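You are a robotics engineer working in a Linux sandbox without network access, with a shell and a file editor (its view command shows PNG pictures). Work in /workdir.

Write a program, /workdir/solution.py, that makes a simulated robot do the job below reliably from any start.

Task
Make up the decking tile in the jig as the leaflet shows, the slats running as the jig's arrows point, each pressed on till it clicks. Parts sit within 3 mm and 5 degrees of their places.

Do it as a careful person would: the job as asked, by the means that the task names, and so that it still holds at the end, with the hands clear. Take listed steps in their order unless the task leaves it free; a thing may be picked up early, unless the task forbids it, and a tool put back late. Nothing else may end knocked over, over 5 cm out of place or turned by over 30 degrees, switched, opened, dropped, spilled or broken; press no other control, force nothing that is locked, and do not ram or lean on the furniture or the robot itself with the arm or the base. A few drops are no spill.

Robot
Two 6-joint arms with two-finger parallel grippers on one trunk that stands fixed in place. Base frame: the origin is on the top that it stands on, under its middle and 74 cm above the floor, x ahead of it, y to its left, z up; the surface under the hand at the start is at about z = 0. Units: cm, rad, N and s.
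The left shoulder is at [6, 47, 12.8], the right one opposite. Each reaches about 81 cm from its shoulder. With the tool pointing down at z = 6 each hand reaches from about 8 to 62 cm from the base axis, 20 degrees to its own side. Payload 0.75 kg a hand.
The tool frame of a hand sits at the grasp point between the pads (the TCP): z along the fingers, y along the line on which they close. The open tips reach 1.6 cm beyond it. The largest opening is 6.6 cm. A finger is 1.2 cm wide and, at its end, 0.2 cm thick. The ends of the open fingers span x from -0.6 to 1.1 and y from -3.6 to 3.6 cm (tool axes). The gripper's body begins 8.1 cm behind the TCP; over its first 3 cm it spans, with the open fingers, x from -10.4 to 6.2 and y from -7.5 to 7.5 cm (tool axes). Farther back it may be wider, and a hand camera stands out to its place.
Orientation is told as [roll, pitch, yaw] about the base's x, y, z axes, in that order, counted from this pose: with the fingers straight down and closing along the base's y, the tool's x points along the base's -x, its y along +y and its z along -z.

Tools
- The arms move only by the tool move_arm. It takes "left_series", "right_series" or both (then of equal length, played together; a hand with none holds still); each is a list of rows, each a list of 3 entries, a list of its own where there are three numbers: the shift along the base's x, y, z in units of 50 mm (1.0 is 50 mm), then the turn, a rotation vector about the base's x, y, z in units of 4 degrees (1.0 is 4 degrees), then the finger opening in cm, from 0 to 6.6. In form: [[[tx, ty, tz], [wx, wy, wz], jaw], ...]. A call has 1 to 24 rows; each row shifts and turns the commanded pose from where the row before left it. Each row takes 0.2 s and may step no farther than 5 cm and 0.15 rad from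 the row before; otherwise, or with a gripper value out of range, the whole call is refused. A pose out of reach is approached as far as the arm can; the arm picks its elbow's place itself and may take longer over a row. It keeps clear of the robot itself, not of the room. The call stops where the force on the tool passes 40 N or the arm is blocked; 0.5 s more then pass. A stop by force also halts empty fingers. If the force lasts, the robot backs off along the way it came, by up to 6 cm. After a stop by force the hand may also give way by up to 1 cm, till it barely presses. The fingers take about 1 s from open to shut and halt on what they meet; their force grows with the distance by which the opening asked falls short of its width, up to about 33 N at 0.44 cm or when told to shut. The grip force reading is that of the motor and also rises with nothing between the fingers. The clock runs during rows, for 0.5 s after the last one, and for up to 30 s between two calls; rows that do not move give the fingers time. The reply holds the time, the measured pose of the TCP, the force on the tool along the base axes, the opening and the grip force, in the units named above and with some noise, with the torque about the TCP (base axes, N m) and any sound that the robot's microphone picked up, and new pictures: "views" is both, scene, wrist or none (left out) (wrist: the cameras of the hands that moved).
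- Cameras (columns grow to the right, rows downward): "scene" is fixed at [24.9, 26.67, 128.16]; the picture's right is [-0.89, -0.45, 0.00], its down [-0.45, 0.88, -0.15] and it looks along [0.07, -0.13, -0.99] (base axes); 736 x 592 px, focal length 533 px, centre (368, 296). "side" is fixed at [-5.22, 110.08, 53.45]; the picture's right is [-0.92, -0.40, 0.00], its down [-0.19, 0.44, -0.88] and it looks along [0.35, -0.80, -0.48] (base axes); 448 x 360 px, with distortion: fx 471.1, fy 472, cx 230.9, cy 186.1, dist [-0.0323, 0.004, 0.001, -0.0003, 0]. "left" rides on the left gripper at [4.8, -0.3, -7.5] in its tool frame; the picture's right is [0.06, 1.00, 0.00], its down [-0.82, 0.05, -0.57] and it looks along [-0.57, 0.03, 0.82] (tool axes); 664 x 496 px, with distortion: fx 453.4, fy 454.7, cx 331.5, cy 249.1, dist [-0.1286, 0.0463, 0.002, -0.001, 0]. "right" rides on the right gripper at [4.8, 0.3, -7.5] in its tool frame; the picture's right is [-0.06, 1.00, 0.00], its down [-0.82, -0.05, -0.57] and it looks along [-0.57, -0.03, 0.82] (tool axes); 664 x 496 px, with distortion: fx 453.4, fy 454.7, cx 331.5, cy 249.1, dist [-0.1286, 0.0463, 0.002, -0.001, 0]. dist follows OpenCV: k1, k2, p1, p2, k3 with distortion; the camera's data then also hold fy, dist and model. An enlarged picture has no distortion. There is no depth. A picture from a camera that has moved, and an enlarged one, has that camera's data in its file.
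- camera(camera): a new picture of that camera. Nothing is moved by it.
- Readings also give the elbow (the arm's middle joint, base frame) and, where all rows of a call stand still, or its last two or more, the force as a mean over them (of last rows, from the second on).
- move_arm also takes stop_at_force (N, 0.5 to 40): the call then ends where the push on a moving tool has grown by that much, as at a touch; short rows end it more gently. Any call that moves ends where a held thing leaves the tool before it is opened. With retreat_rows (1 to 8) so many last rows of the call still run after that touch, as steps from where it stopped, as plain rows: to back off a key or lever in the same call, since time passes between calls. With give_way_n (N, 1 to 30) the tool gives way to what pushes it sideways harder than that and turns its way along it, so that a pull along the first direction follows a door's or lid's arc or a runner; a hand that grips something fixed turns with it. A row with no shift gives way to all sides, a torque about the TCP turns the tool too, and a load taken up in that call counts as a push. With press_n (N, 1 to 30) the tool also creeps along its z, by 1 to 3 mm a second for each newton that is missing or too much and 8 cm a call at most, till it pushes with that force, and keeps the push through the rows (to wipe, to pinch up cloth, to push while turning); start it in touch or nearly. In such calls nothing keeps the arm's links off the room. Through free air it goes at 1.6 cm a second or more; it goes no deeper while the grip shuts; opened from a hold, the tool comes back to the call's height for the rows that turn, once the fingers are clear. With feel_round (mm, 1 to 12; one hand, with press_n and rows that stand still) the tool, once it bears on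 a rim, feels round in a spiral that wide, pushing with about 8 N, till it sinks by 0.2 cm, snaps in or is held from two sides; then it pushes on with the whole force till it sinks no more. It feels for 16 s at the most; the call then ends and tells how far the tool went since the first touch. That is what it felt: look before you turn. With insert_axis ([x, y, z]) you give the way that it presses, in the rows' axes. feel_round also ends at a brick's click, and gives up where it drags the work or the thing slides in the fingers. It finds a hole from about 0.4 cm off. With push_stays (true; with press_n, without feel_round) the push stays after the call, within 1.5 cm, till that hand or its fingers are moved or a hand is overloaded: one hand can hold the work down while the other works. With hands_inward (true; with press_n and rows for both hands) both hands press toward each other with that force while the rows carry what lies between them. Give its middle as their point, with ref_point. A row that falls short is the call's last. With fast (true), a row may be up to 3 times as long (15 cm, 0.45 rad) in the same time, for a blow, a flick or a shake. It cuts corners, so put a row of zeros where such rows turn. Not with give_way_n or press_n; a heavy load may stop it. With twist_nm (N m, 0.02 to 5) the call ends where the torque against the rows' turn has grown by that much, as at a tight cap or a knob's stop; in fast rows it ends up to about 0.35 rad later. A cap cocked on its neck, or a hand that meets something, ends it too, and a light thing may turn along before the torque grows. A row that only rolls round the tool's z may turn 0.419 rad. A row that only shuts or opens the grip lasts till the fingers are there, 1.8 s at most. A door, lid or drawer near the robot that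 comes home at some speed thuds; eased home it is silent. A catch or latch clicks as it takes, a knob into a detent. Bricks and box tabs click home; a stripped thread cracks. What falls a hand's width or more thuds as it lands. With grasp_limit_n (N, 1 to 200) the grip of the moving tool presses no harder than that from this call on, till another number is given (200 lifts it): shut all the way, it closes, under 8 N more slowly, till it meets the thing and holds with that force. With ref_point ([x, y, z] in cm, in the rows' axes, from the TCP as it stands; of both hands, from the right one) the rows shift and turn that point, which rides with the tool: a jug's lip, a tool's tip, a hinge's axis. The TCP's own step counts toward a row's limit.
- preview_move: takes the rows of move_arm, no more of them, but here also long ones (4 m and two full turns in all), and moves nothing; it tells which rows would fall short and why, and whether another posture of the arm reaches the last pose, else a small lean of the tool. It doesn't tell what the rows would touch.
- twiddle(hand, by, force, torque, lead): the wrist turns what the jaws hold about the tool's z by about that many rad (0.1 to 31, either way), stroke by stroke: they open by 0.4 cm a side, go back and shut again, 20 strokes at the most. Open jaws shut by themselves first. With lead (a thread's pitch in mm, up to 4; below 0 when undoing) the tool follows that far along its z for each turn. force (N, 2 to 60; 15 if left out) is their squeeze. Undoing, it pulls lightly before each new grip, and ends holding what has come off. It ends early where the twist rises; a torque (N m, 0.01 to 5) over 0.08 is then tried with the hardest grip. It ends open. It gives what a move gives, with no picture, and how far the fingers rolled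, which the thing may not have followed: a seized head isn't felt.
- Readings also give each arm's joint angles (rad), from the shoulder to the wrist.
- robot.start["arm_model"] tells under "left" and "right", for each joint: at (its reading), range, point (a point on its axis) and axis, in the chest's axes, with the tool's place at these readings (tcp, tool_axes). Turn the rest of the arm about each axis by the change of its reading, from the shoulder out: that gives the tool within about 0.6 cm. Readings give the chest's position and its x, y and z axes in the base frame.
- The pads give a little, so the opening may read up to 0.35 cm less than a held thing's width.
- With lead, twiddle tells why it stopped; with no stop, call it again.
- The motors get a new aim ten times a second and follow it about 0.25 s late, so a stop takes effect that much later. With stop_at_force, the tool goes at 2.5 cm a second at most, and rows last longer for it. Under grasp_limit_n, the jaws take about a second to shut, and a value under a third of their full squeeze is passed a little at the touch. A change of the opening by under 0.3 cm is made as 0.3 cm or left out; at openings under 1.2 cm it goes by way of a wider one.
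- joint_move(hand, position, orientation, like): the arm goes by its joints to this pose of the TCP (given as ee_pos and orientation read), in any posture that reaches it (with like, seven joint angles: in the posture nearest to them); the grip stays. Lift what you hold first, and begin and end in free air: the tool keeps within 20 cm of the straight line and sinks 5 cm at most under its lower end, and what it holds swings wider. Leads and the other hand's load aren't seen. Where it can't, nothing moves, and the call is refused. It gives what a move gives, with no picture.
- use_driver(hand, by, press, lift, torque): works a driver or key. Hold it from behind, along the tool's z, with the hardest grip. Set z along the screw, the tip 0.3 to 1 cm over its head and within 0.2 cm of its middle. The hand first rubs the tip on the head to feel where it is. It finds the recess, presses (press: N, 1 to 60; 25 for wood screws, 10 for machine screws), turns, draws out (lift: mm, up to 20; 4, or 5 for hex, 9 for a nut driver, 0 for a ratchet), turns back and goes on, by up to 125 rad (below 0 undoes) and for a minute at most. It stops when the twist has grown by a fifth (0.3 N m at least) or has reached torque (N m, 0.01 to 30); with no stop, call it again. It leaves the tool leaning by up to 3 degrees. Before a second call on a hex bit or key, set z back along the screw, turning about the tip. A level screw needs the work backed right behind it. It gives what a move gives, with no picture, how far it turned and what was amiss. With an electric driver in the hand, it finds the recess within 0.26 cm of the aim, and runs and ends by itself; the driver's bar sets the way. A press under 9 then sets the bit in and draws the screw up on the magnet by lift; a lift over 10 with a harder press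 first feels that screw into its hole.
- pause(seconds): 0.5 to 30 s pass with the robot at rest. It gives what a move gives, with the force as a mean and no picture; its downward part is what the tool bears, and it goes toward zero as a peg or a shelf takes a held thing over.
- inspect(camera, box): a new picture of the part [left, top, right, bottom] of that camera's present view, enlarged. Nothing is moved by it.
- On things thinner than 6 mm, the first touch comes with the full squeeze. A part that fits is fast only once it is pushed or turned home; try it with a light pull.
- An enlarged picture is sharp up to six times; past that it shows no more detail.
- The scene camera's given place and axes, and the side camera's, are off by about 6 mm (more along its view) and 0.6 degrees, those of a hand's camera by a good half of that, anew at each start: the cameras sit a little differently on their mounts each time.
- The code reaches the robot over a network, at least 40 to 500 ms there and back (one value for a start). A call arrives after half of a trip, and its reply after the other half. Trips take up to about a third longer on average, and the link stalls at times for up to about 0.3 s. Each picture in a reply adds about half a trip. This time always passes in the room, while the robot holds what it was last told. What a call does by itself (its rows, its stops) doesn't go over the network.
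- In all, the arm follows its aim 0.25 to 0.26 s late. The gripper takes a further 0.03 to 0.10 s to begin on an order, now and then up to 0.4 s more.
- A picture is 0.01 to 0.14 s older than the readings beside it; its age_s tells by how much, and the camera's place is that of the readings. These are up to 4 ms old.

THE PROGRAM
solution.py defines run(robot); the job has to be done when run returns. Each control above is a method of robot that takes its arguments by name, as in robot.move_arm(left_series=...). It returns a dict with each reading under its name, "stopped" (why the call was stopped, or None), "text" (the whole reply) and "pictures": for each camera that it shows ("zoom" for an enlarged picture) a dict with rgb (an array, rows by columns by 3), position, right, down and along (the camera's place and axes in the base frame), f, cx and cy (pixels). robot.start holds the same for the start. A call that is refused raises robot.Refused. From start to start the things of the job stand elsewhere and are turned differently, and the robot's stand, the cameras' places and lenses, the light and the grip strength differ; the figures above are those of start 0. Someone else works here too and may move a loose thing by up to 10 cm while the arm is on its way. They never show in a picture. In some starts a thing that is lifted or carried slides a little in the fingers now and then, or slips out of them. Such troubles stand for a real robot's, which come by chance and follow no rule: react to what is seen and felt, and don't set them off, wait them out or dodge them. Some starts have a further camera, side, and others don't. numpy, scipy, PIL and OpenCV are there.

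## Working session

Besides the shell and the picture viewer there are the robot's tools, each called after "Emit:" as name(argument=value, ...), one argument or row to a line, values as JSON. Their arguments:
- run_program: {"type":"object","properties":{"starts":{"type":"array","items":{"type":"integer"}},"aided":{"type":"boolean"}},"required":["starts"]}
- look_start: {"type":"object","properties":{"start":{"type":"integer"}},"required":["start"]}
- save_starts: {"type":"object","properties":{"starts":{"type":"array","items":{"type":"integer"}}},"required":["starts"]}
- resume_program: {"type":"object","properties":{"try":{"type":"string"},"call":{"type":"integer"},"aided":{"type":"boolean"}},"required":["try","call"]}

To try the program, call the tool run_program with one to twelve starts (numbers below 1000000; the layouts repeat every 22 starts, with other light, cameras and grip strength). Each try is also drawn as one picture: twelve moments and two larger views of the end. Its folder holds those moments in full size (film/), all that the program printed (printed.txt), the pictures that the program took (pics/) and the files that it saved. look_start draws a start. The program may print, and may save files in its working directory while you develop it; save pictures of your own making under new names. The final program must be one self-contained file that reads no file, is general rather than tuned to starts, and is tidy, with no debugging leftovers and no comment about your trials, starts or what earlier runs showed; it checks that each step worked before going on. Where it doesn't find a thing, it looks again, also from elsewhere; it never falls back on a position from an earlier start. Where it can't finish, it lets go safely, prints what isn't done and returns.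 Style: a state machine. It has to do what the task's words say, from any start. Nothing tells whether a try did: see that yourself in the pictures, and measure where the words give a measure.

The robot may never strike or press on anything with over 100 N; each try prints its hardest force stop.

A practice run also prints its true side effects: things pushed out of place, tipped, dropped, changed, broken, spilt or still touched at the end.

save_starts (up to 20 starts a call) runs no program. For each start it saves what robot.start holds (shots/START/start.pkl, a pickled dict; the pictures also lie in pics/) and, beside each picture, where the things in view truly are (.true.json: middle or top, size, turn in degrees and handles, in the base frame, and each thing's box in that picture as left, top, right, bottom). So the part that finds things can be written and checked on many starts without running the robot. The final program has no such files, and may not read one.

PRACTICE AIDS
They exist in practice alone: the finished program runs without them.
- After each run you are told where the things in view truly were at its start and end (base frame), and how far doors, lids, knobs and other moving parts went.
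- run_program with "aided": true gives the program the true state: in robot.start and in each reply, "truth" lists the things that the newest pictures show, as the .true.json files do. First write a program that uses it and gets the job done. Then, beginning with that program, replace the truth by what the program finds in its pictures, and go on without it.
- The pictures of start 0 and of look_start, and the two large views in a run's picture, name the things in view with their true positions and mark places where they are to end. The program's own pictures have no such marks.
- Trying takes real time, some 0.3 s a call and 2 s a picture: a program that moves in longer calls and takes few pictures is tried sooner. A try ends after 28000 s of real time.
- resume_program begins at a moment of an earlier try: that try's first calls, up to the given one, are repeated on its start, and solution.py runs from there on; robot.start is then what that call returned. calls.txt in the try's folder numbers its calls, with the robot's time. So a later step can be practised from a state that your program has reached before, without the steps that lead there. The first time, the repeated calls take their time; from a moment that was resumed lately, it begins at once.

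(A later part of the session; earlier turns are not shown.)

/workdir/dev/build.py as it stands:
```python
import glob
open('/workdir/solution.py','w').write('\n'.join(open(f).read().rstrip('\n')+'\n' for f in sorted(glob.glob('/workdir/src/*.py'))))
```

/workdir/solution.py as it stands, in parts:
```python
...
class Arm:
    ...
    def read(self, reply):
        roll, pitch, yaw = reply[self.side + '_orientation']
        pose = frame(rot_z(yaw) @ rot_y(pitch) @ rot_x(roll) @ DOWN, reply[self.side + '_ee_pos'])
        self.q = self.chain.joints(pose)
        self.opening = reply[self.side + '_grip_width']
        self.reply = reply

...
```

```bash
cd /workdir && cat src/30_vision.py
```

```text
# ---------------------------------------------------------------- pictures and model fitting

def hue_of(tone):
    """Red, green and blue less their mean: nothing for what is grey or black."""
    return np.square(tone) - np.square(tone).mean(-1, keepdims=True)


class View:
    """A picture with its lens."""

    def __init__(self, picture):
        self.rgb = picture['rgb'].astype(np.float32)
        self.size = np.array(self.rgb.shape[1::-1])
        self.focal = np.array([picture['f'], picture.get('fy', picture['f'])])
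        self.centre = np.array([picture['cx'], picture['cy']])
        self.lens = np.array(picture.get('dist', np.zeros(5)), float)
        u, _, v = np.linalg.svd(np.array([picture[k] for k in ('right', 'down', 'along')]).T)
        self.given_pose = frame(u @ v, picture['position'])
        self.tone = cv2.GaussianBlur(np.sqrt(self.rgb + 12), (0, 0), 0.8)
        self.masks = np.zeros((0, 6, 4))  # solids in the way, in the camera's frame

    def project(self, points):
        flat = np.clip(points[..., :2] / np.maximum(points[..., 2:], 1e-3), -1.5, 1.5)
        x, y = flat[..., 0], flat[..., 1]
        r = x * x + y * y
        k1, k2, p1, p2, k3 = self.lens
        gain = 1 + r * (k1 + r * (k2 + r * k3))
        bent = np.stack([x * gain + 2 * p1 * x * y + p2 * (r + 2 * x * x),
                         y * gain + p1 * (r + 2 * y * y) + 2 * p2 * x * y], -1)
        return bent * self.focal + self.centre

    def shows(self, points, solids):
        """Which points (camera frame) are in the picture and behind none of the solids."""
        pixels = self.project(points)
        seen = (points[:, 2] > 2) & (pixels > 4).all(1) & (pixels < self.size - 5).all(1)
        seen[seen] = ~hidden(points[seen], solids)
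        return seen

    def ground(self, values, camera, xs, ys, z):
        """An image of this view, resampled on a level grid at height z; NaN where it isn't seen."""
        grid = np.stack(np.broadcast_arrays(xs[:, None], ys, z), -1)
        points = apply(inverse(camera), grid).astype('f4')
        pixels = self.project(points).astype('f4')
        pixels[points[..., 2] < 2] = -9
        if len(self.masks):
            pixels[hidden(points.reshape(-1, 3), self.masks).reshape(points.shape[:2])] = -9
        return cv2.remap(values, pixels, None, cv2.INTER_LINEAR, borderValue=np.nan)

    def sweep(self, image, camera, marks, judge, area, z, cell, yaws):
        """The level poses within area (x0, x1, y0, y1) that score best, as (score, pose).

        marks are groups of points, and judge scores a group from the image's values there.
        """
        pad = int(np.linalg.norm(marks[..., :2], axis=-1).max() / cell) + 2
        xs, ys = (np.arange(a / cell - pad, b / cell + pad) * cell for a, b in (area[:2], area[2:]))
        heights = np.round(marks[..., 2], 2)
        layers = {height: self.ground(image, camera, xs, ys, z + height) for height in np.unique(heights)}
        rows, columns = len(xs) - 2 * pad, len(ys) - 2 * pad
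        scores = np.zeros((len(yaws), rows, columns), 'f4')
        for score, yaw in zip(scores, yaws):
            cells = np.rint((marks @ rot_z(yaw).T)[..., :2] / cell).astype(int) + pad
            for mark, levels in zip(cells, heights):
                score += judge(*(layers[height][i:i + rows, j:j + columns] for (i, j), height in zip(mark, levels)))
        scores = (scores * 2 + np.roll(scores, 1, 0) + np.roll(scores, -1, 0)) / (4 * len(marks))
        best = cv2.GaussianBlur(scores.max(0), (0, 0), 0.6)
        peaks = np.argwhere((best == cv2.dilate(best, np.ones((7, 7)))) & (best > 0.1))
        found = [(scores[:, i, j].max(), level(xs[i + pad], ys[j + pad], z, yaws[scores[:, i, j].argmax()]))
                 for i, j in peaks]
        return sorted(found, key=lambda item: -item[0])

    def outlines(self, camera, shape, area, z, cell=0.4, yaws=None):
        """Where the shape stands out from what is round it."""
        def contrast(inside, above, below):
            return cv2.patchNaNs(np.clip(inside - np.fmin(above, below), -1, 1), 0.2)

        tint = cv2.GaussianBlur(np.log(self.rgb + 6) @ shape.tint, (0, 0), 0.7)
        return self.sweep(tint, camera, shape.probes, contrast, area, z, cell, shape.yaws() if yaws is None else yaws)

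    def contrast(self, shape, T):
        """How much the shape stands out at T (camera frame): from 1 down to -1, where it is rather a gap."""
        probes = apply(T, shape.probes[:, :2])
        seen = self.shows(probes.reshape(-1, 3), self.masks).reshape(-1, 2).all(1)
        columns, rows = np.moveaxis(self.project(probes[seen]).astype(int), -1, 0)
        inside, outside = (2 * np.log(self.tone[rows, columns]) @ shape.tint).T
        return np.clip(inside - outside, -1, 1).sum() / max(seen.sum(), 1)

    def arrivals(self, earlier, tone, camera, shape, area, z):
        """Where the shape covers what has taken on this tone since an earlier view, and little of another tone."""
        changed = np.clip(np.linalg.norm(self.tone - earlier.tone, axis=-1) - 0.4, 0, 1)
        vivid = np.linalg.norm(hue_of(tone))
        unlike = np.hypot(np.linalg.norm(hue_of(self.tone) - hue_of(tone), axis=-1) / (12 + 0.35 * vivid),
                          (self.tone - tone).mean(2) / (1.7 + 0.025 * vivid))
        unlike = np.minimum(unlike / 1.6, 1).astype('f4')
        return self.sweep(changed * (1 - unlike) - 0.5 * unlike ** 3, camera, shape.face()[:, None],
                          lambda value: cv2.patchNaNs(value.copy(), 0), area, z, 0.4, shape.yaws())

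    def shows_hole(self, camera):
        """Whether a slat has a pin hole in its upper face; camera is in the slat's frame.

        A hole has a sharp rim all round, which a knot has not.
        """
        brightness, cell = np.log(self.tone.mean(2)), 0.07
        steps, turns = np.arange(-12, 13) * cell, np.arange(16) * np.pi / 8
        for x in (-PIN_SPAN, PIN_SPAN):
            patch = self.ground(brightness, camera, x + steps, steps, SLAT[2])
            outside, inside = (np.array([patch[i:i + 9, j:j + 9] for i, j in
                                         8 + np.rint(radius / cell * np.c_[np.cos(turns), np.sin(turns)]).astype(int)])
                               for radius in (0.56, 0.35))
            if (np.mean(outside - inside > 0.25, 0) > 0.7).any():
                return True
        return False

    def tone_at(self, points):
        """The typical tone at these points (camera frame)."""
        columns, rows = np.clip(self.project(points).astype(int), 0, self.size - 1).T
        return np.median(self.tone[rows, columns], 0) if len(points) else np.zeros(3)

    def steps_across(self, pixels, normals, hues, reach):
        """The clearest colour steps on a line across each edge point: offsets and strengths.

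        Where a hue is given, only those count that have it on their inner side.
        """
        offsets = np.arange(-reach - 2, reach + 5)
        tangents = normals[:, ::-1] * (-1, 1)
        strip = 0
        for along in np.linspace(-3, 3, 5):
            grid = (pixels + along * tangents)[:, None] + offsets[:, None] * normals[:, None]
            strip = strip + cv2.remap(self.tone, grid.astype('f4'), None, cv2.INTER_LINEAR,
                                      borderMode=cv2.BORDER_REPLICATE) / 5
        change = strip[:, 2:-2] - strip[:, :-4]
        step = np.sqrt(change.mean(2) ** 2 + 2 * change.var(2))
        a, b, c = step[:, :-2], step[:, 1:-1], step[:, 2:]
        place = offsets[2:-4] + 0.5 * (a - c) / np.minimum(a - 2 * b + c, -1e-6)
        strength = np.where((b >= a) & (b > c), np.tanh(np.maximum(b - 0.1, 0) / 0.45), 0)
        likeness = (np.einsum('nkc,nc->nk', hue_of(strip[:, 6:]), hues) + 80) / (np.square(hues).sum(1)[:, None] + 80)
        strength *= np.clip((likeness - 0.2) / 0.25, 0, 1)
        best = np.argsort(-strength, 1)[:, :3 + reach // 4]
        return np.take_along_axis(place, best, 1), np.take_along_axis(strength, best, 1)


class Belief:
    """The joint covariance of all that is estimated: arms, cameras, the jig and the parts."""

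    def __init__(self):
        self.cov = np.zeros((0, 0))
        self.members = []

    def enrol(self, member, cov):
        index = len(self.cov) + np.arange(len(cov))
        self.cov = np.pad(self.cov, (0, len(cov)))
        self.reset(index, cov)
        self.members.append(member)
        return index

    def reset(self, index, cov):
        self.fade(index, 0)
        self.loosen(index, cov)

    def fade(self, index, keep):
        self.cov[index] *= keep
        self.cov[:, index] *= keep

    def loosen(self, index, cov):
        self.cov[np.ix_(index, index)] += cov

    def correct(self, step):
        for member in self.members:
            if step[member.index].any():
                member.correct(step[member.index])

    def save(self):
        return self.cov.copy(), [member.state.copy() for member in self.members]

    def restore(self, saved):
        self.cov = saved[0].copy()
        for member, state in zip(self.members, saved[1]):
            member.state = state.copy()


class Body:
    """A rigid thing. Its state is its pose: in the base frame, or in the tool frame of its holder."""

    def __init__(self, belief, shape, pose, cov):
        self.belief, self.shape = belief, shape
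        self.state, self.holder = pose, None
        self.index = belief.enrol(self, cov)

    @property
    def pose(self):
        return self.holder.tool() @ self.state if self.holder else self.state

    def put(self, state, cov, holder=None):
        self.state, self.holder = state, holder
        self.belief.reset(self.index, cov)

    def correct(self, step):
        self.state = nudge(self.state, step)

    def solids(self):
        return move_solids(self.pose, self.shape.solids)


class FixedCamera(Body):
    def camera(self):
        return self.state


class Edges:
    """The visible edge points of some bodies, and how they move across their edges with the state."""

    def __init__(self, view, eye, bodies, others):
        to_camera = inverse(eye.camera())
        solids = np.concatenate(
            [view.masks] + [move_solids(to_camera, body.solids()) for body in bodies + others])
        eye_rates = self.rates(eye, bodies)
        first_edge = bodies[0].pose[:3, :3] @ bodies[0].shape.directions[0]
        columns = []
        for number, body in enumerate(bodies):
            T, shape = to_camera @ body.pose, body.shape
            seen = view.shows(apply(T, shape.points), solids)
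            points = shape.points[seen]
            pixels = view.project(apply(T, points))
            flow = np.stack([view.project(apply(T, points + 1e-3 * axis)) - pixels
                             for axis in np.eye(3)], -1) / 1e-3
            tangents = np.einsum('nik,nk->ni', flow, shape.directions[seen])
            scale = np.linalg.norm(tangents, axis=1) + 1e-9
            normals = tangents[:, ::-1] * (1, -1) / scale[:, None]
            across = np.einsum('ni,nik->nk', normals, flow)
            own = np.c_[across, np.cross(points, across)]
            rates = np.zeros((len(points), len(body.belief.cov)))
            rates[:, body.index] = own
            rates[:, eye.index] = own @ eye_rates[number]
            share = np.minimum(scale * shape.length[seen] / 8, 1)
            crowd = np.bincount(shape.edge[seen], share)[shape.edge[seen]]
            lengthwise = np.abs(shape.directions[seen] @ body.pose[:3, :3].T @ first_edge) > 0.7
            face = apply(T, shape.probes[:, 0])
            hues = np.outer(shape.edge[seen] < shape.outline, hue_of(view.tone_at(face[view.shows(face, solids)])))
            columns.append((pixels, normals, hues, rates, share, share / (0.5 + 0.12 * crowd), lengthwise))
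        self.pixels, self.normals, self.hues, self.rates, self.share, self.weight, self.lengthwise = (
            np.concatenate(column) for column in zip(*columns))

    @staticmethod
    def rates(eye, bodies):
        """For each body, how its pose before the camera changes with the eye's state."""
        def poses():
            to_camera = inverse(eye.camera())
            return [to_camera @ body.pose for body in bodies]

        state, before, columns = eye.state.copy(), poses(), []
        for step in 1e-4 * np.eye(len(eye.index)):
            eye.correct(step)
            columns.append([difference(a, b) / 1e-4 for a, b in zip(before, poses())])
            eye.state = state.copy()
        return np.transpose(columns, (1, 2, 0))


def nearest_steps(places, strengths, expected, width):
    """For each expected offset, the step that suits it best and how well."""
    fit = strengths * np.exp(-0.5 * np.square((places - expected[..., None]) / width))
    best = fit.argmax(-1)
    return places[np.arange(len(places)), best], fit.max(-1)


def search(view, edges, cov, tries=2500):
    """The likeliest state step, sought from many guesses across the whole uncertainty."""
    values, vectors = np.linalg.eigh(cov)
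    root = vectors * np.sqrt(np.maximum(values, 0))
    pick = slice(None, None, 1 + len(edges.share) // 450)
    share, motion = edges.share[pick], edges.rates[pick] @ root
    _, sizes, modes = np.linalg.svd(motion / np.sqrt(len(share)), full_matrices=False)
    modes = modes[:max(1, min(12, (sizes > 0.15).sum()))]
    motion = motion @ modes.T
    doubt = np.sqrt(np.square(motion).sum(1).mean())
    reach = int(np.clip(3.2 * doubt + 5, 8, 110))
    places, strengths = view.steps_across(edges.pixels[pick], edges.normals[pick], edges.hues[pick], reach)
    rng = np.random.default_rng(len(share))
    guesses = rng.normal(size=(tries, len(modes))) * rng.uniform(0.3, 1.4, (tries, 1))
    guesses[0] = 0
    rows, grid = np.arange(len(share)), np.arange(-reach, reach + 1.0)[:, None]
    widths = np.geomspace(np.clip(doubt / 3, 2.5, 9), 1.3, 5)
    for width, keep in zip(widths, (250, 120, 60, 30, 15)):
        target, fit = nearest_steps(places, strengths, np.repeat(grid, len(share), 1), width)
        for stage in range(4):
            cell = np.clip(np.rint(guesses @ motion.T).astype(int), -reach, reach) + reach
            score = (fit[cell, rows] * share).sum(1) - 0.6 * np.square(guesses).sum(1)
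            order = np.argsort(-score)[:keep]
            guesses, cell = guesses[order], cell[order]
            if stage < 3:
                pull = (fit[cell, rows] * share / (2 * width ** 2))[..., None] * motion
                normal = pull.transpose(0, 2, 1) @ motion + np.eye(len(modes))
                guesses = np.linalg.solve(normal, pull.transpose(0, 2, 1) @ target[cell, rows][..., None])[..., 0]
    return root @ modes.T @ guesses[0]


def fit(view, eye, bodies, others, seek):
    """Update the belief from the edges of the bodies; others only hide them. seek begins with a search.

    Returns the share of the edges that was found, lengthwise or crosswise, whichever is less.
    """
    belief = bodies[0].belief
    total = np.zeros(len(belief.cov))
    for narrowing in (1, 0.08) if seek else ():
        edges = Edges(view, eye, bodies, others)
        if len(edges.share) < 8:
            return 0.0
        step = search(view, edges, narrowing * belief.cov)
        belief.correct(step)
        total += step
    for widths in ((3, 2.2, 1.6), (1.5, 1.2, 1.2)):
        edges = Edges(view, eye, bodies, others)
        if len(edges.share) < 8:
            return 0.0
        places, strengths = view.steps_across(edges.pixels, edges.normals, edges.hues, 8)
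        step = np.zeros(len(total))
        for width in widths:
            target, match = nearest_steps(places, strengths, edges.rates @ step, width)
            pull = edges.rates.T * (match * edges.weight)
            information = pull @ edges.rates
            cov = np.linalg.solve(np.eye(len(total)) + belief.cov @ information, belief.cov)
            step = cov @ (pull @ target + information @ total) - total
        belief.correct(step)
        total += step
    belief.cov = (cov + cov.T) / 2
    found = np.bincount(edges.lengthwise, np.minimum(match / 0.5, 1) * edges.share, 2)
    return (found / np.maximum(np.bincount(edges.lengthwise, edges.share, 2), 2)).min()
```

```bash
cd /workdir && python dev/build.py && awk 'length>120' solution.py | wc -l && python -c "import ast;ast.parse(open('solution.py').read())" && python -m pyflakes solution.py 2>/dev/null; cp solution.py tmp/solution_048.py && rm -rf tmp/src_048 && cp -r src tmp/src_048; diff tmp/solution_044.py solution.py; grep -nE "open\(|import |pickle|truth" solution.py
```

```text
0
1214c1214
<         return cost + lack.min((1, 2, 3)) + 2 * np.maximum(distance - 64, 0)
---
>         return cost + lack.min((1, 2, 3)) + 2 * np.maximum(distance - 64, 0) + 2 * np.maximum(-poses[:, 0, 3], 0)
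1606a1607
>         self.pushed_from = np.eye(4)
1893a1895,1898
>         self.stuck = self.stuck + 1 if part.coincides(self.pushed_from, 0.4) else 0
>         self.pushed_from = part.pose
>         if self.stuck > 9:
>             return self.give_up(f'a {part.kind.name} is out of reach')
1896,1898c1901,1902
<         self.stuck = 0 if stroke else self.stuck + 1
<         if self.stuck:
<             return State.SURVEY if self.stuck < 6 else self.give_up(f'a {part.kind.name} is out of reach')
---
>         if not stroke:
>             return State.SURVEY
1905c1909,1910
<             arm.line(raised(end, -0.25), step=0.6, touching=True, rest=1)
---
>             if arm.tool()[2, 3] - start[2, 3] < 1.1:  # the fingers have come down beside the part
>                 arm.line(raised(end, -0.25), step=0.6, touching=True, rest=1)
9:import collections
10:import enum
11:import itertools
13:import cv2
14:import numpy as np
```

Emit:
run_program(
  starts=[261,247,248,249,250,252,254,255,257,259,243,246],
)

```text
start 261: the program ran to its end; ended at 1386 s after 580 calls; force stops 0; side effects: none; picture: runs/048_start261/film.png
truly, at the start (base frame, cm): corner joiner middle [51.7, 37.6, 0.9], turned 0.0 degrees; tile mat middle [23.0, 54.7, 1.1], turned -139.0 degrees; tile mat middle [-0.5, 25.9, 1.1], turned 53.0 degrees; tile mat middle [25.8, 35.5, 1.1], turned -86.0 degrees; tile mat middle [48.9, 50.4, 1.1], turned 8.0 degrees; dark slat middle [3.2, -11.8, 0.9], turned -2.0 degrees; pale slat middle [19.1, -33.3, 0.9], turned -98.0 degrees; dark slat middle [25.2, -28.1, 0.9], turned -92.0 degrees; dark slat middle [61.5, -28.0, 0.9], turned 90.0 degrees; pale slat middle [36.0, -12.5, 0.9], turned -106.0 degrees; dark slat middle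 [-2.2, -23.6, 0.9], turned -75.0 degrees; dark slat middle [16.2, -10.7, 0.9], turned -74.0 degrees; pale slat middle [49.6, -22.4, 0.9], turned -2.0 degrees; dark slat middle [32.4, -29.0, 0.9], turned -99.0 degrees; dark slat middle [53.5, -32.2, 0.9], turned -92.0 degrees; pale slat middle [29.0, -10.5, 0.9], turned -88.0 degrees
truly, at the end (base frame, cm): corner joiner middle [27.5, 10.0, 1.8], turned 0.0 degrees; tile mat middle [33.9, 3.6, 2.5], turned -90.0 degrees; tile mat middle [21.2, 3.7, 2.5], turned 180.0 degrees; tile mat middle [21.2, 16.3, 2.5], turned -90.0 degrees; tile mat middle [33.9, 16.3, 2.5], turned 0.0 degrees; dark slat middle [33.9, 12.2, 3.8], turned 180.0 degrees; pale slat middle [33.9, 16.3, 3.8], turned 0.0 degrees; dark slat middle [21.2, -0.4, 3.8], turned 180.0 degrees; dark slat middle [21.2, 7.8, 3.8], turned 0.0 degrees; pale slat middle [33.9, 3.6, 3.8], turned 90.0 degrees; dark slat middle [33.9, 20.4, 3.8], turned 180.0 degrees; dark slat middle [17.1, 16.3, 3.8], turned -89.0 degrees; pale slat middle [21.2, 16.3, 3.8], turned 90.0 degrees; dark slat middle [29.8, 3.7, 3.8], turned 90.0 degrees; dark slat middle [25.3, 16.3, 3.8], turned -90.0 degrees; pale slat middle [21.2, 3.7, 3.8], turned 0.0 degrees
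The tile is made up, and every slat has clicked.

start 247: the program ran to its end; ended at 1231 s after 541 calls; force stops 0; side effects: none; picture: runs/048_start247/film.png
truly, at the start (base frame, cm): corner joiner middle [54.1, 39.8, 0.9], turned -62.0 degrees; tile mat middle [32.2, 50.8, 1.1], turned 10.0 degrees; tile mat middle [23.2, 30.9, 1.1], turned -71.0 degrees; tile mat middle [41.2, 31.6, 1.1], turned -83.0 degrees; tile mat middle [55.0, 52.0, 1.1], turned 101.0 degrees; dark slat middle [18.3, 4.9, 0.9], turned -56.0 degrees; pale slat middle [31.6, -22.4, 0.9], turned -96.0 degrees; dark slat middle [13.3, -25.3, 0.9], turned -100.0 degrees; dark slat middle [56.5, -13.7, 0.9], turned -97.0 degrees; pale slat middle [50.4, -15.2, 0.9], turned -87.0 degrees; dark slat middle [23.6, -25.5, 0.9], turned -69.0 degrees; dark slat middle [22.5, -36.6, 0.9], turned 171.0 degrees; pale slat middle [55.5, 1.4, 0.9], turned 90.0 degrees; dark slat middle [40.6, -18.6, 0.9], turned -103.0 degrees; dark slat middle [60.7, -36.5, 0.9], turned 151.0 degrees; pale slat middle [41.9, -33.6, 0.9], turned 102.0 degrees
truly, at the end (base frame, cm): corner joiner middle [37.5, 10.0, 1.8], turned -89.0 degrees; tile mat middle [43.9, 16.3, 2.5], turned 0.0 degrees; tile mat middle [31.2, 16.1, 2.5], turned -90.0 degrees; tile mat middle [31.2, 3.7, 2.5], turned 0.0 degrees; tile mat middle [43.9, 3.9, 2.5], turned -90.0 degrees; dark slat middle [27.1, 16.1, 3.8], turned -90.0 degrees; pale slat middle [43.9, 16.3, 3.8], turned 0.0 degrees; dark slat middle [31.2, -0.4, 3.8], turned 180.0 degrees; dark slat middle [43.9, 20.4, 3.8], turned 0.0 degrees; pale slat middle [43.9, 3.9, 3.8], turned -90.0 degrees; dark slat middle [31.2, 7.8, 3.8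], turned 0.0 degrees; dark slat middle [43.9, 12.2, 3.8], turned -180.0 degrees; pale slat middle [31.2, 16.1, 3.8], turned 91.0 degrees; dark slat middle [35.3, 16.1, 3.8], turned -90.0 degrees; dark slat middle [39.8, 3.9, 3.8], turned -90.0 degrees; pale slat middle [31.2, 3.7, 3.8], turned 180.0 degrees
The tile is made up, and every slat has clicked.

start 248: the program ran to its end; ended at 1639 s after 611 calls; force stops 1, the hardest at 43 N; side effects: none; picture: runs/048_start248/film.png
truly, at the start (base frame, cm): corner joiner middle [64.2, 38.8, 0.9], turned 145.0 degrees; tile mat middle [27.0, 58.0, 1.1], turned 5.0 degrees; tile mat middle [15.0, 21.1, 1.1], turned 35.0 degrees; tile mat middle [49.3, 34.2, 1.1], turned -10.0 degrees; tile mat middle [55.1, 54.4, 1.1], turned 25.0 degrees; dark slat middle [14.3, -1.9, 0.9], turned 46.0 degrees; pale slat middle [33.8, -36.5, 0.9], turned 120.0 degrees; dark slat middle [65.7, -24.7, 0.9], turned 120.0 degrees; dark slat middle [55.6, -12.7, 0.9], turned -100.0 degrees; pale slat middle [48.9, -12.1, 0.9], turned -91.0 degrees; dark slat middle [23.1, -28.3, 0.9], turned -77.0 degrees; dark slat middle [11.9, -19.6, 0.9], turned 54.0 degrees; pale slat middle [42.0, -14.4, 0.9], turned -103.0 degrees; dark slat middle [42.8, -32.4, 0.9], turned -89.0 degrees; dark slat middle [49.7, -45.0, 0.9], turned 8.0 degrees; pale slat middle [26.4, -12.1, 0.9], turned 105.0 degrees
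truly, at the end (base frame, cm): corner joiner middle [37.6, 9.9, 1.8], turned -180.0 degrees; tile mat middle [31.2, 3.6, 2.5], turned 0.0 degrees; tile mat middle [43.8, 3.6, 2.5], turned -90.0 degrees; tile mat middle [43.9, 16.3, 2.5], turned 0.0 degrees; tile mat middle [31.4, 16.1, 2.5], turned 90.0 degrees; dark slat middle [31.2, 7.7, 3.8], turned 0.0 degrees; pale slat middle [43.9, 16.3, 3.8], turned 180.0 degrees; dark slat middle [47.9, 3.6, 3.8], turned 90.0 degrees; dark slat middle [43.9, 20.4, 3.8], turned -180.0 degrees; pale slat middle [31.4, 16.1, 3.8], turned -90.0 degrees; dark slat middle [31.2, -0.5, 3.8], turned 0.0 degrees; dark slat middle [43.9, 12.2, 3.9], turned 0.0 degrees; pale slat middle [43.8, 3.6, 3.8], turned -90.0 degrees; dark slat middle [39.7, 3.6, 3.8], turned 90.0 degrees; dark slat middle [27.3, 16.0, 3.8], turned 90.0 degrees; pale slat middle [31.2, 3.6, 3.8], turned -180.0 degrees
The tile is made up, and every slat has clicked.
On the way: a dark slat slipped out of the fingers (2 x), a dark slat did not go into its place (1 x).

start 249: the program ran to its end; ended at 1210 s after 515 calls; force stops 0; side effects: none; picture: runs/048_start249/film.png
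truly, at the start (base frame, cm): corner joiner middle [61.2, 33.6, 0.9], turned 109.0 degrees; tile mat middle [26.4, 51.4, 1.1], turned -86.0 degrees; tile mat middle [15.3, 25.9, 1.1], turned -157.0 degrees; tile mat middle [36.5, 34.7, 1.1], turned -101.0 degrees; tile mat middle [50.0, 54.3, 1.1], turned 53.0 degrees; dark slat middle [20.0, -17.3, 0.9], turned 12.0 degrees; pale slat middle [29.5, -33.0, 0.9], turned -80.0 degrees; dark slat middle [36.2, -31.4, 0.9], turned -90.0 degrees; dark slat middle [54.6, -16.3, 0.9], turned -86.0 degrees; pale slat middle [48.9, -13.5, 0.9], turned -90.0 degrees; dark slat middle [14.2, -30.1, 0.9], turned -26.0 degrees; dark slat middle [13.2, 0.1, 0.9], turned -9.0 degrees; pale slat middle [41.8, -11.0, 0.9], turned -89.0 degrees; dark slat middle [42.2, -26.6, 0.9], turned -87.0 degrees; dark slat middle [66.8, -27.7, 0.9], turned 155.0 degrees; pale slat middle [35.5, -11.5, 0.9], turned 81.0 degrees
truly, at the end (base frame, cm): corner joiner middle [37.5, 10.0, 1.8], turned 91.0 degrees; tile mat middle [43.9, 3.8, 2.5], turned 90.0 degrees; tile mat middle [31.1, 16.3, 2.5], turned -90.0 degrees; tile mat middle [43.9, 16.3, 2.5], turned 180.0 degrees; tile mat middle [31.2, 3.7, 2.5], turned 0.0 degrees; dark slat middle [27.0, 16.3, 3.8], turned 90.0 degrees; pale slat middle [31.1, 16.3, 3.8], turned -90.0 degrees; dark slat middle [31.2, -0.4, 3.8], turned 180.0 degrees; dark slat middle [43.9, 20.4, 3.8], turned 180.0 degrees; pale slat middle [43.9, 3.8, 3.8], turned -90.0 degrees; dark slat middle [35.2, 16.3, 3.8], turned -90.0 degrees; dark slat middle [31.2, 7.8, 3.8], turned 0.0 degrees; pale slat middle [43.9, 16.3, 3.8], turned 180.0 degrees; dark slat middle [43.8, 12.2, 3.8], turned 0.0 degrees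; dark slat middle [48.0, 3.8, 3.8], turned -90.0 degrees; pale slat middle [31.2, 3.7, 3.8], turned 180.0 degrees
The tile is made up, and every slat has clicked.

start 250: the program ran to its end; ended at 1201 s after 534 calls; force stops 0; side effects: none; picture: runs/048_start250/film.png
truly, at the start (base frame, cm): corner joiner middle [50.7, 39.4, 0.9], turned -54.0 degrees; tile mat middle [26.8, 53.7, 1.1], turned 177.0 degrees; tile mat middle [13.4, 26.6, 1.1], turned -109.0 degrees; tile mat middle [38.2, 30.6, 1.1], turned 86.0 degrees; tile mat middle [56.3, 53.2, 1.1], turned -112.0 degrees; dark slat middle [17.7, -11.5, 0.9], turned 51.0 degrees; pale slat middle [29.0, -25.4, 0.9], turned -91.0 degrees; dark slat middle [39.4, -27.3, 0.9], turned -115.0 degrees; dark slat middle [55.5, -13.5, 0.9], turned -92.0 degrees; pale slat middle [63.6, -18.9, 0.9], turned 120.0 degrees; dark slat middle [17.7, -27.5, 0.9], turned -151.0 degrees; dark slat middle [13.2, 7.1, 0.9], turned 154.0 degrees; pale slat middle [45.3, -12.3, 0.9], turned 156.0 degrees; dark slat middle [36.1, -42.5, 0.9], turned -32.0 degrees; dark slat middle [65.1, -33.9, 0.9], turned -25.0 degrees; pale slat middle [30.5, -7.9, 0.9], turned 2.0 degrees
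truly, at the end (base frame, cm): corner joiner middle [37.5, 10.0, 1.8], turned -91.0 degrees; tile mat middle [43.9, 16.3, 2.5], turned 180.0 degrees; tile mat middle [43.8, 3.6, 2.5], turned 90.0 degrees; tile mat middle [31.2, 3.7, 2.5], turned 0.0 degrees; tile mat middle [31.1, 16.4, 2.5], turned -90.0 degrees; dark slat middle [27.0, 16.4, 3.8], turned 90.0 degrees; pale slat middle [31.1, 16.4, 3.8], turned -90.0 degrees; dark slat middle [35.2, 16.4, 3.8], turned -90.0 degrees; dark slat middle [43.9, 20.4, 3.8], turned 0.0 degrees; pale slat middle [43.9, 16.3, 3.8], turned -180.0 degrees; dark slat middle [31.2, -0.4, 3.8], turned -180.0 degrees; dark slat middle [31.1, 7.8, 3.8], turned -180.0 degrees; pale slat middle [31.2, 3.7, 3.8], turned -180.0 degrees; dark slat middle [39.7, 3.6, 3.8], turned 90.0 degrees; dark slat middle [47.9, 3.6, 3.8], turned 90.0 degrees; pale slat middle [43.8, 3.6, 3.8], turned 90.0 degrees
The tile is made up, and every slat has clicked.

start 252: the program ran to its end; ended at 1269 s after 538 calls; force stops 1, the hardest at 40 N; side effects: none; picture: runs/048_start252/film.png
truly, at the start (base frame, cm): corner joiner middle [61.3, 35.1, 0.9], turned -80.0 degrees; tile mat middle [23.9, 46.5, 1.1], turned -98.0 degrees; tile mat middle [12.6, 27.6, 1.1], turned -152.0 degrees; tile mat middle [42.2, 34.6, 1.1], turned -101.0 degrees; tile mat middle [42.7, 55.6, 1.1], turned 166.0 degrees; dark slat middle [14.6, 9.7, 0.9], turned 127.0 degrees; pale slat middle [29.8, -32.8, 0.9], turned -87.0 degrees; dark slat middle [36.4, -29.3, 0.9], turned -90.0 degrees; dark slat middle [54.9, -13.6, 0.9], turned -94.0 degrees; pale slat middle [48.3, -10.9, 0.9], turned -85.0 degrees; dark slat middle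 [8.8, -26.7, 0.9], turned -57.0 degrees; dark slat middle [24.9, -15.8, 0.9], turned -34.0 degrees; pale slat middle [42.0, -11.0, 0.9], turned -86.0 degrees; dark slat middle [42.7, -24.7, 0.9], turned -86.0 degrees; dark slat middle [60.6, -27.9, 0.9], turned 179.0 degrees; pale slat middle [34.9, -13.2, 0.9], turned -85.0 degrees
truly, at the end (base frame, cm): corner joiner middle [37.5, 10.0, 1.8], turned -91.0 degrees; tile mat middle [43.8, 3.6, 2.5], turned 90.0 degrees; tile mat middle [31.1, 3.7, 2.5], turned 180.0 degrees; tile mat middle [31.2, 16.3, 2.5], turned -90.0 degrees; tile mat middle [43.9, 16.3, 2.5], turned 180.0 degrees; dark slat middle [27.1, 16.3, 3.8], turned 90.0 degrees; pale slat middle [43.9, 16.3, 3.8], turned 0.0 degrees; dark slat middle [39.7, 3.7, 3.8], turned 90.0 degrees; dark slat middle [43.9, 12.2, 3.8], turned 0.0 degrees; pale slat middle [31.2, 16.3, 3.8], turned -90.0 degrees; dark slat middle [47.9, 3.6, 3.8], turned -90.0 degrees; dark slat middle [31.1, -0.4, 3.8], turned 0.0 degrees; pale slat middle [43.8, 3.6, 3.8], turned -90.0 degrees; dark slat middle [31.2, 7.8, 3.8], turned 0.0 degrees; dark slat middle [43.9, 20.4, 3.8], turned 0.0 degrees; pale slat middle [31.1, 3.7, 3.8], turned 0.0 degrees
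The tile is made up, and every slat has clicked.

start 254: the program ran to its end; ended at 1283 s after 571 calls; force stops 0; side effects: none; picture: runs/048_start254/film.png
truly, at the start (base frame, cm): corner joiner middle [58.1, 39.0, 0.9], turned -81.0 degrees; tile mat middle [23.7, 56.6, 1.1], turned 174.0 degrees; tile mat middle [10.2, 23.1, 1.1], turned 55.0 degrees; tile mat middle [30.4, 33.0, 1.1], turned -68.0 degrees; tile mat middle [50.7, 53.1, 1.1], turned -154.0 degrees; dark slat middle [19.9, -9.4, 0.9], turned 126.0 degrees; pale slat middle [29.7, -31.2, 0.9], turned -91.0 degrees; dark slat middle [36.3, -24.1, 0.9], turned -86.0 degrees; dark slat middle [52.3, -11.4, 0.9], turned -90.0 degrees; pale slat middle [63.5, -22.1, 0.9], turned 35.0 degrees; dark slat middle [20.2, -27.6, 0.9], turned -100.0 degrees; dark slat middle [31.5, -10.3, 0.9], turned 119.0 degrees; pale slat middle [43.7, -14.2, 0.9], turned -105.0 degrees; dark slat middle [43.4, -29.3, 0.9], turned -89.0 degrees; dark slat middle [47.8, -44.2, 0.9], turned -152.0 degrees; pale slat middle [6.9, -22.1, 0.9], turned -57.0 degrees
truly, at the end (base frame, cm): corner joiner middle [37.5, 10.0, 1.8], turned -91.0 degrees; tile mat middle [31.2, 3.7, 2.5], turned 180.0 degrees; tile mat middle [43.8, 3.6, 2.5], turned -90.0 degrees; tile mat middle [31.2, 16.3, 2.5], turned -90.0 degrees; tile mat middle [43.9, 16.2, 2.5], turned 180.0 degrees; dark slat middle [47.9, 3.6, 3.8], turned 90.0 degrees; pale slat middle [43.9, 16.2, 3.8], turned 0.0 degrees; dark slat middle [27.1, 16.3, 3.8], turned -90.0 degrees; dark slat middle [43.9, 20.3, 3.8], turned 0.0 degrees; pale slat middle [31.2, 16.3, 3.8], turned -90.0 degrees; dark slat middle [31.1,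 -0.4, 3.8], turned 180.0 degrees; dark slat middle [39.7, 3.7, 3.8], turned 90.0 degrees; pale slat middle [31.2, 3.7, 3.8], turned 0.0 degrees; dark slat middle [35.3, 16.3, 3.8], turned -90.0 degrees; dark slat middle [43.9, 12.1, 3.8], turned 180.0 degrees; pale slat middle [43.8, 3.6, 3.8], turned -90.0 degrees
The tile is made up, and every slat has clicked.

start 255: the program ran to its end; ended at 1198 s after 510 calls; force stops 0; side effects: none; picture: runs/048_start255/film.png
truly, at the start (base frame, cm): corner joiner middle [56.0, 36.5, 0.9], turned 30.0 degrees; tile mat middle [24.2, 58.8, 1.1], turned 129.0 degrees; tile mat middle [22.5, 30.1, 1.1], turned 105.0 degrees; tile mat middle [42.8, 33.0, 1.1], turned -178.0 degrees; tile mat middle [57.4, 52.1, 1.1], turned 85.0 degrees; dark slat middle [13.7, -12.5, 0.9], turned 161.0 degrees; pale slat middle [29.0, -35.3, 0.9], turned 105.0 degrees; dark slat middle [36.5, -29.6, 0.9], turned -83.0 degrees; dark slat middle [55.5, -13.5, 0.9], turned -92.0 degrees; pale slat middle [63.3, -24.7, 0.9], turned 72.0 degrees; dark slat middle [13.1, -27.0, 0.9], turned 95.0 degrees; dark slat middle [30.8, -13.4, 0.9], turned -95.0 degrees; pale slat middle [41.2, -12.2, 0.9], turned -31.0 degrees; dark slat middle [42.5, -28.1, 0.9], turned 89.0 degrees; dark slat middle [54.5, -28.8, 0.9], turned -90.0 degrees; pale slat middle [14.2, 6.4, 0.9], turned -58.0 degrees
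truly, at the end (base frame, cm): corner joiner middle [37.5, 10.0, 1.8], turned 0.0 degrees; tile mat middle [43.9, 16.3, 2.5], turned 180.0 degrees; tile mat middle [43.9, 3.7, 2.5], turned 90.0 degrees; tile mat middle [31.1, 3.7, 2.5], turned 180.0 degrees; tile mat middle [31.2, 16.3, 2.5], turned 90.0 degrees; dark slat middle [43.9, 20.4, 3.8], turned 180.0 degrees; pale slat middle [43.9, 16.3, 3.8], turned 180.0 degrees; dark slat middle [31.1, 7.8, 3.8], turned 180.0 degrees; dark slat middle [48.0, 3.7, 3.8], turned -90.0 degrees; pale slat middle [43.9, 3.7, 3.8], turned 90.0 degrees; dark slat middle [31.1, -0.4, 3.8], turned 180.0 degrees; dark slat middle [39.8, 3.7, 3.8], turned -90.0 degrees; pale slat middle [31.1, 3.7, 3.8], turned 0.0 degrees; dark slat middle [43.9, 12.2, 3.8], turned -180.0 degrees; dark slat middle [35.3, 16.3, 3.8], turned -90.0 degrees; pale slat middle [31.2, 16.3, 3.8], turned -90.0 degrees
The tile is made up, and every slat has clicked.

start 257: the program ran to its end; ended at 1181 s after 511 calls; force stops 0; side effects: none; picture: runs/048_start257/film.png
truly, at the start (base frame, cm): corner joiner middle [63.5, 41.3, 0.9], turned 37.0 degrees; tile mat middle [28.0, 51.4, 1.1], turned -167.0 degrees; tile mat middle [15.4, 27.6, 1.1], turned 14.0 degrees; tile mat middle [36.4, 31.8, 1.1], turned 20.0 degrees; tile mat middle [48.5, 55.4, 1.1], turned -4.0 degrees; dark slat middle [23.6, -10.3, 0.9], turned 80.0 degrees; pale slat middle [28.3, -33.6, 0.9], turned -90.0 degrees; dark slat middle [35.8, -27.1, 0.9], turned -91.0 degrees; dark slat middle [50.4, -10.6, 0.9], turned -79.0 degrees; pale slat middle [42.0, -14.6, 0.9], turned 84.0 degrees; dark slat middle [16.8, -30.7, 0.9], turned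 -169.0 degrees; dark slat middle [4.0, -10.0, 0.9], turned 166.0 degrees; pale slat middle [64.5, -29.2, 0.9], turned 82.0 degrees; dark slat middle [42.4, -28.9, 0.9], turned -94.0 degrees; dark slat middle [57.4, -25.7, 0.9], turned -86.0 degrees; pale slat middle [35.0, -10.8, 0.9], turned -87.0 degrees
truly, at the end (base frame, cm): corner joiner middle [37.5, 10.0, 1.8], turned 1.0 degrees; tile mat middle [31.1, 16.3, 2.5], turned -90.0 degrees; tile mat middle [43.9, 3.9, 2.5], turned -90.0 degrees; tile mat middle [31.2, 3.7, 2.5], turned 0.0 degrees; tile mat middle [43.9, 16.3, 2.5], turned 0.0 degrees; dark slat middle [31.2, -0.4, 3.8], turned 0.0 degrees; pale slat middle [31.1, 16.3, 3.8], turned -90.0 degrees; dark slat middle [27.0, 16.3, 3.8], turned -90.0 degrees; dark slat middle [43.9, 20.4, 3.8], turned 0.0 degrees; pale slat middle [31.2, 3.7, 3.8], turned 180.0 degrees; dark slat middle [39.8, 3.9, 3.8], turned 90.0 degrees; dark slat middle [48.0, 3.9, 3.8], turned 90.0 degrees; pale slat middle [43.9, 16.3, 3.8], turned 180.0 degrees; dark slat middle [35.2, 16.3, 3.8], turned -90.0 degrees; dark slat middle [43.8, 12.2, 3.8], turned 0.0 degrees; pale slat middle [43.9, 3.9, 3.8], turned -90.0 degrees
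The tile is made up, and every slat has clicked.

start 259: the program ran to its end; ended at 1146 s after 480 calls; force stops 0; side effects: none; picture: runs/048_start259/film.png
truly, at the start (base frame, cm): corner joiner middle [53.6, 22.1, 0.9], turned 96.0 degrees; tile mat middle [29.3, 46.9, 1.1], turned -134.0 degrees; tile mat middle [25.5, 21.3, 1.1], turned 76.0 degrees; tile mat middle [41.8, 21.8, 1.1], turned -97.0 degrees; tile mat middle [63.3, 37.6, 1.1], turned -137.0 degrees; dark slat middle [23.6, -22.2, 0.9], turned -92.0 degrees; pale slat middle [16.7, -14.8, 0.9], turned 105.0 degrees; dark slat middle [33.1, -36.5, 0.9], turned 43.0 degrees; dark slat middle [62.8, -26.1, 0.9], turned -4.0 degrees; pale slat middle [50.2, -23.2, 0.9], turned 82.0 degrees; dark slat middle [13.8, -29.6, 0.9], turned -36.0 degrees; dark slat middle [29.4, -23.4, 0.9], turned -92.0 degrees; pale slat middle [66.8, -37.2, 0.9], turned 78.0 degrees; dark slat middle [42.8, -35.7, 0.9], turned -88.0 degrees; dark slat middle [57.5, -38.9, 0.9], turned -100.0 degrees; pale slat middle [42.2, -20.9, 0.9], turned -80.0 degrees
truly, at the end (base frame, cm): corner joiner middle [37.5, 0.0, 1.8], turned 89.0 degrees; tile mat middle [31.1, 6.4, 2.5], turned -90.0 degrees; tile mat middle [43.9, 6.3, 2.5], turned 0.0 degrees; tile mat middle [31.1, -6.2, 2.5], turned 180.0 degrees; tile mat middle [43.8, -6.3, 2.5], turned -90.0 degrees; dark slat middle [39.7, -6.3, 3.8], turned -90.0 degrees; pale slat middle [31.1, 6.4, 3.8], turned 90.0 degrees; dark slat middle [31.1, -10.3, 3.8], turned 0.0 degrees; dark slat middle [35.2, 6.4, 3.8], turned 90.0 degrees; pale slat middle [43.8, -6.3, 3.8], turned -90.0 degrees; dark slat middle [43.9, 10.4,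 3.8], turned 0.0 degrees; dark slat middle [43.8, 2.2, 3.8], turned 180.0 degrees; pale slat middle [43.9, 6.3, 3.8], turned 0.0 degrees; dark slat middle [31.2, -2.1, 3.8], turned 0.0 degrees; dark slat middle [47.9, -6.4, 3.8], turned -90.0 degrees; pale slat middle [31.1, -6.2, 3.8], turned 0.0 degrees
The tile is made up, and every slat has clicked.

start 243: the program ran to its end; ended at 1324 s after 538 calls; force stops 0; side effects: none; picture: runs/048_start243/film.png
truly, at the start (base frame, cm): corner joiner middle [57.5, 32.7, 0.9], turned -170.0 degrees; tile mat middle [23.7, 54.9, 1.1], turned -56.0 degrees; tile mat middle [15.1, 29.5, 1.1], turned -140.0 degrees; tile mat middle [38.5, 33.4, 1.1], turned -76.0 degrees; tile mat middle [43.6, 49.0, 1.1], turned -91.0 degrees; dark slat middle [13.6, -2.8, 0.9], turned -114.0 degrees; pale slat middle [17.4, -19.5, 0.9], turned -118.0 degrees; dark slat middle [30.7, -28.3, 0.9], turned 58.0 degrees; dark slat middle [72.0, -33.1, 0.9], turned 91.0 degrees; pale slat middle [48.9, -10.5, 0.9], turned -101.0 degrees; dark slat middle [4.6, -25.6, 0.9], turned 53.0 degrees; dark slat middle [28.3, -12.8, 0.9], turned -104.0 degrees; pale slat middle [42.1, -11.9, 0.9], turned -93.0 degrees; dark slat middle [41.3, -33.6, 0.9], turned -111.0 degrees; dark slat middle [55.9, -27.5, 0.9], turned -79.0 degrees; pale slat middle [35.3, -13.8, 0.9], turned -87.0 degrees
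truly, at the end (base frame, cm): corner joiner middle [37.5, 10.0, 1.8], turned 179.0 degrees; tile mat middle [43.9, 16.3, 2.5], turned 0.0 degrees; tile mat middle [43.7, 3.6, 2.5], turned 90.0 degrees; tile mat middle [31.2, 16.3, 2.5], turned -90.0 degrees; tile mat middle [31.1, 3.8, 2.5], turned 180.0 degrees; dark slat middle [47.8, 3.6, 3.8], turned -90.0 degrees; pale slat middle [43.9, 16.3, 3.8], turned 0.0 degrees; dark slat middle [35.3, 16.4, 3.8], turned 90.0 degrees; dark slat middle [43.9, 20.4, 3.8], turned 0.0 degrees; pale slat middle [31.1, 3.8, 3.8], turned -180.0 degrees; dark slat middle [43.9, 12.2, 3.8], turned 0.0 degrees; dark slat middle [27.1, 16.3, 3.8], turned -90.0 degrees; pale slat middle [43.7, 3.6, 3.8], turned -90.0 degrees; dark slat middle [31.1, 7.9, 3.8], turned 0.0 degrees; dark slat middle [39.6, 3.7, 3.8], turned -90.0 degrees; pale slat middle [31.2, 16.3, 3.8], turned -90.0 degrees
The tile is made up, and every slat has clicked.

start 246: the program ran to its end; ended at 1362 s after 536 calls; force stops 0; side effects: none; picture: runs/048_start246/film.png
truly, at the start (base frame, cm): corner joiner middle [57.2, 42.5, 0.9], turned 105.0 degrees; tile mat middle [24.7, 59.5, 1.1], turned 116.0 degrees; tile mat middle [21.2, 32.2, 1.1], turned 174.0 degrees; tile mat middle [44.0, 35.1, 1.1], turned -23.0 degrees; tile mat middle [61.0, 56.0, 1.1], turned -46.0 degrees; dark slat middle [12.3, -4.2, 0.9], turned -178.0 degrees; pale slat middle [33.2, -29.6, 0.9], turned -107.0 degrees; dark slat middle [3.9, -17.0, 0.9], turned 100.0 degrees; dark slat middle [54.5, -8.1, 0.9], turned -90.0 degrees; pale slat middle [44.7, -13.0, 0.9], turned -112.0 degrees; dark slat middle [19.3, -26.8, 0.9], turned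 -54.0 degrees; dark slat middle [28.7, -11.2, 0.9], turned -103.0 degrees; pale slat middle [73.4, -21.4, 0.9], turned 121.0 degrees; dark slat middle [41.6, -33.5, 0.9], turned -87.0 degrees; dark slat middle [58.4, -29.3, 0.9], turned -115.0 degrees; pale slat middle [36.9, -15.6, 0.9], turned -87.0 degrees
truly, at the end (base frame, cm): corner joiner middle [37.5, 10.0, 1.8], turned 91.0 degrees; tile mat middle [31.2, 16.1, 2.5], turned 90.0 degrees; tile mat middle [43.9, 16.3, 2.5], turned 180.0 degrees; tile mat middle [31.2, 3.7, 2.5], turned 0.0 degrees; tile mat middle [43.8, 3.8, 2.5], turned -90.0 degrees; dark slat middle [31.2, 7.8, 3.8], turned 180.0 degrees; pale slat middle [31.2, 16.1, 3.8], turned -90.0 degrees; dark slat middle [47.9, 3.8, 3.8], turned 90.0 degrees; dark slat middle [43.9, 20.4, 3.8], turned 0.0 degrees; pale slat middle [43.8, 3.8, 3.8], turned -90.0 degrees; dark slat middle [27.1, 16.1, 3.8], turned -90.0 degrees; dark slat middle [31.2, -0.4, 3.8], turned 180.0 degrees; pale slat middle [43.9, 16.3, 3.8], turned 0.0 degrees; dark slat middle [35.3, 16.1, 3.8], turned -90.0 degrees; dark slat middle [43.9, 12.2, 3.8], turned -180.0 degrees; pale slat middle [31.2, 3.7, 3.8], turned 0.0 degrees
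The tile is made up, and every slat has clicked.
```

```bash
cd /workdir; ls runs/048_start248/pics | grep -v json | sed 's/.png//' | sort -n | tr '\n' ' '; python - <<'E'
import cv2, numpy as np, glob
fs=sorted(glob.glob('runs/048_start248/pics/*_scene.png'),key=lambda f:int(f.split('/')[-1].split('_')[0]))
print(len(fs))
ims=[]
for f in fs[-20:]:
    im=cv2.imread(f); 
    im=cv2.resize(im[130:400,200:480],(256,247)); cv2.putText(im,f.split('/')[-1][:3],(5,240),0,.7,(0,255,255),2); ims.append(im)
cv2.imwrite('tmp/a.png',np.vstack([np.hstack(ims[i:i+5]) for i in range(0,20,5)]))
E
```

```text
000_left 000_right 000_scene 000_side 007_scene 010_left 015_left 017_left 019_left 024_left 032_right 034_right 035_right 037_right 038_right 043_scene 044_scene 047_left 054_left 061_left 062_left 065_left 069_scene 071_left 076_scene 078_left 085_left 087_left 089_left 102_left 106_scene 108_left 114_left 120_left 122_left 133_left 137_scene 138_left 142_left 145_left 148_left 157_left 162_scene 164_left 169_left 172_left 174_left 184_left 189_scene 191_right 195_right 197_right 198_right 202_right 211_scene 213_right 217_right 219_right 220_right 222_right 230_scene 233_right 237_right 239_right 246_scene 249_left 253_left 255_left 256_left 263_left 270_scene 272_right 276_right 278_right 285_scene 288_left 293_left 295_left 296_left 302_left 309_scene 311_right 315_right 317_right 318_right 321_right 330_scene 333_left 337_left 339_left 340_left 344_left 352_scene 354_right 359_right 363_right 364_right 367_right 376_scene 377_right 381_right 384_right 390_scene 392_left 398_left 400_left 401_left 404_left 412_scene 414_right 418_right 421_right 427_scene 429_left 434_left 436_left 437_left 442_left 449_scene 451_right 455_right 458_right 464_scene 466_left 470_left 472_left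 473_left 478_left 485_scene 487_right 493_right 498_scene 500_right 504_right 506_right 512_scene 514_left 519_left 522_left 523_left 528_left 535_scene 544_scene 546_right 550_right 552_right 558_scene 561_left 567_left 574_scene 577_left 581_left 585_left 586_left 592_left 593_left 599_left 601_left 602_left 604_left 31
```

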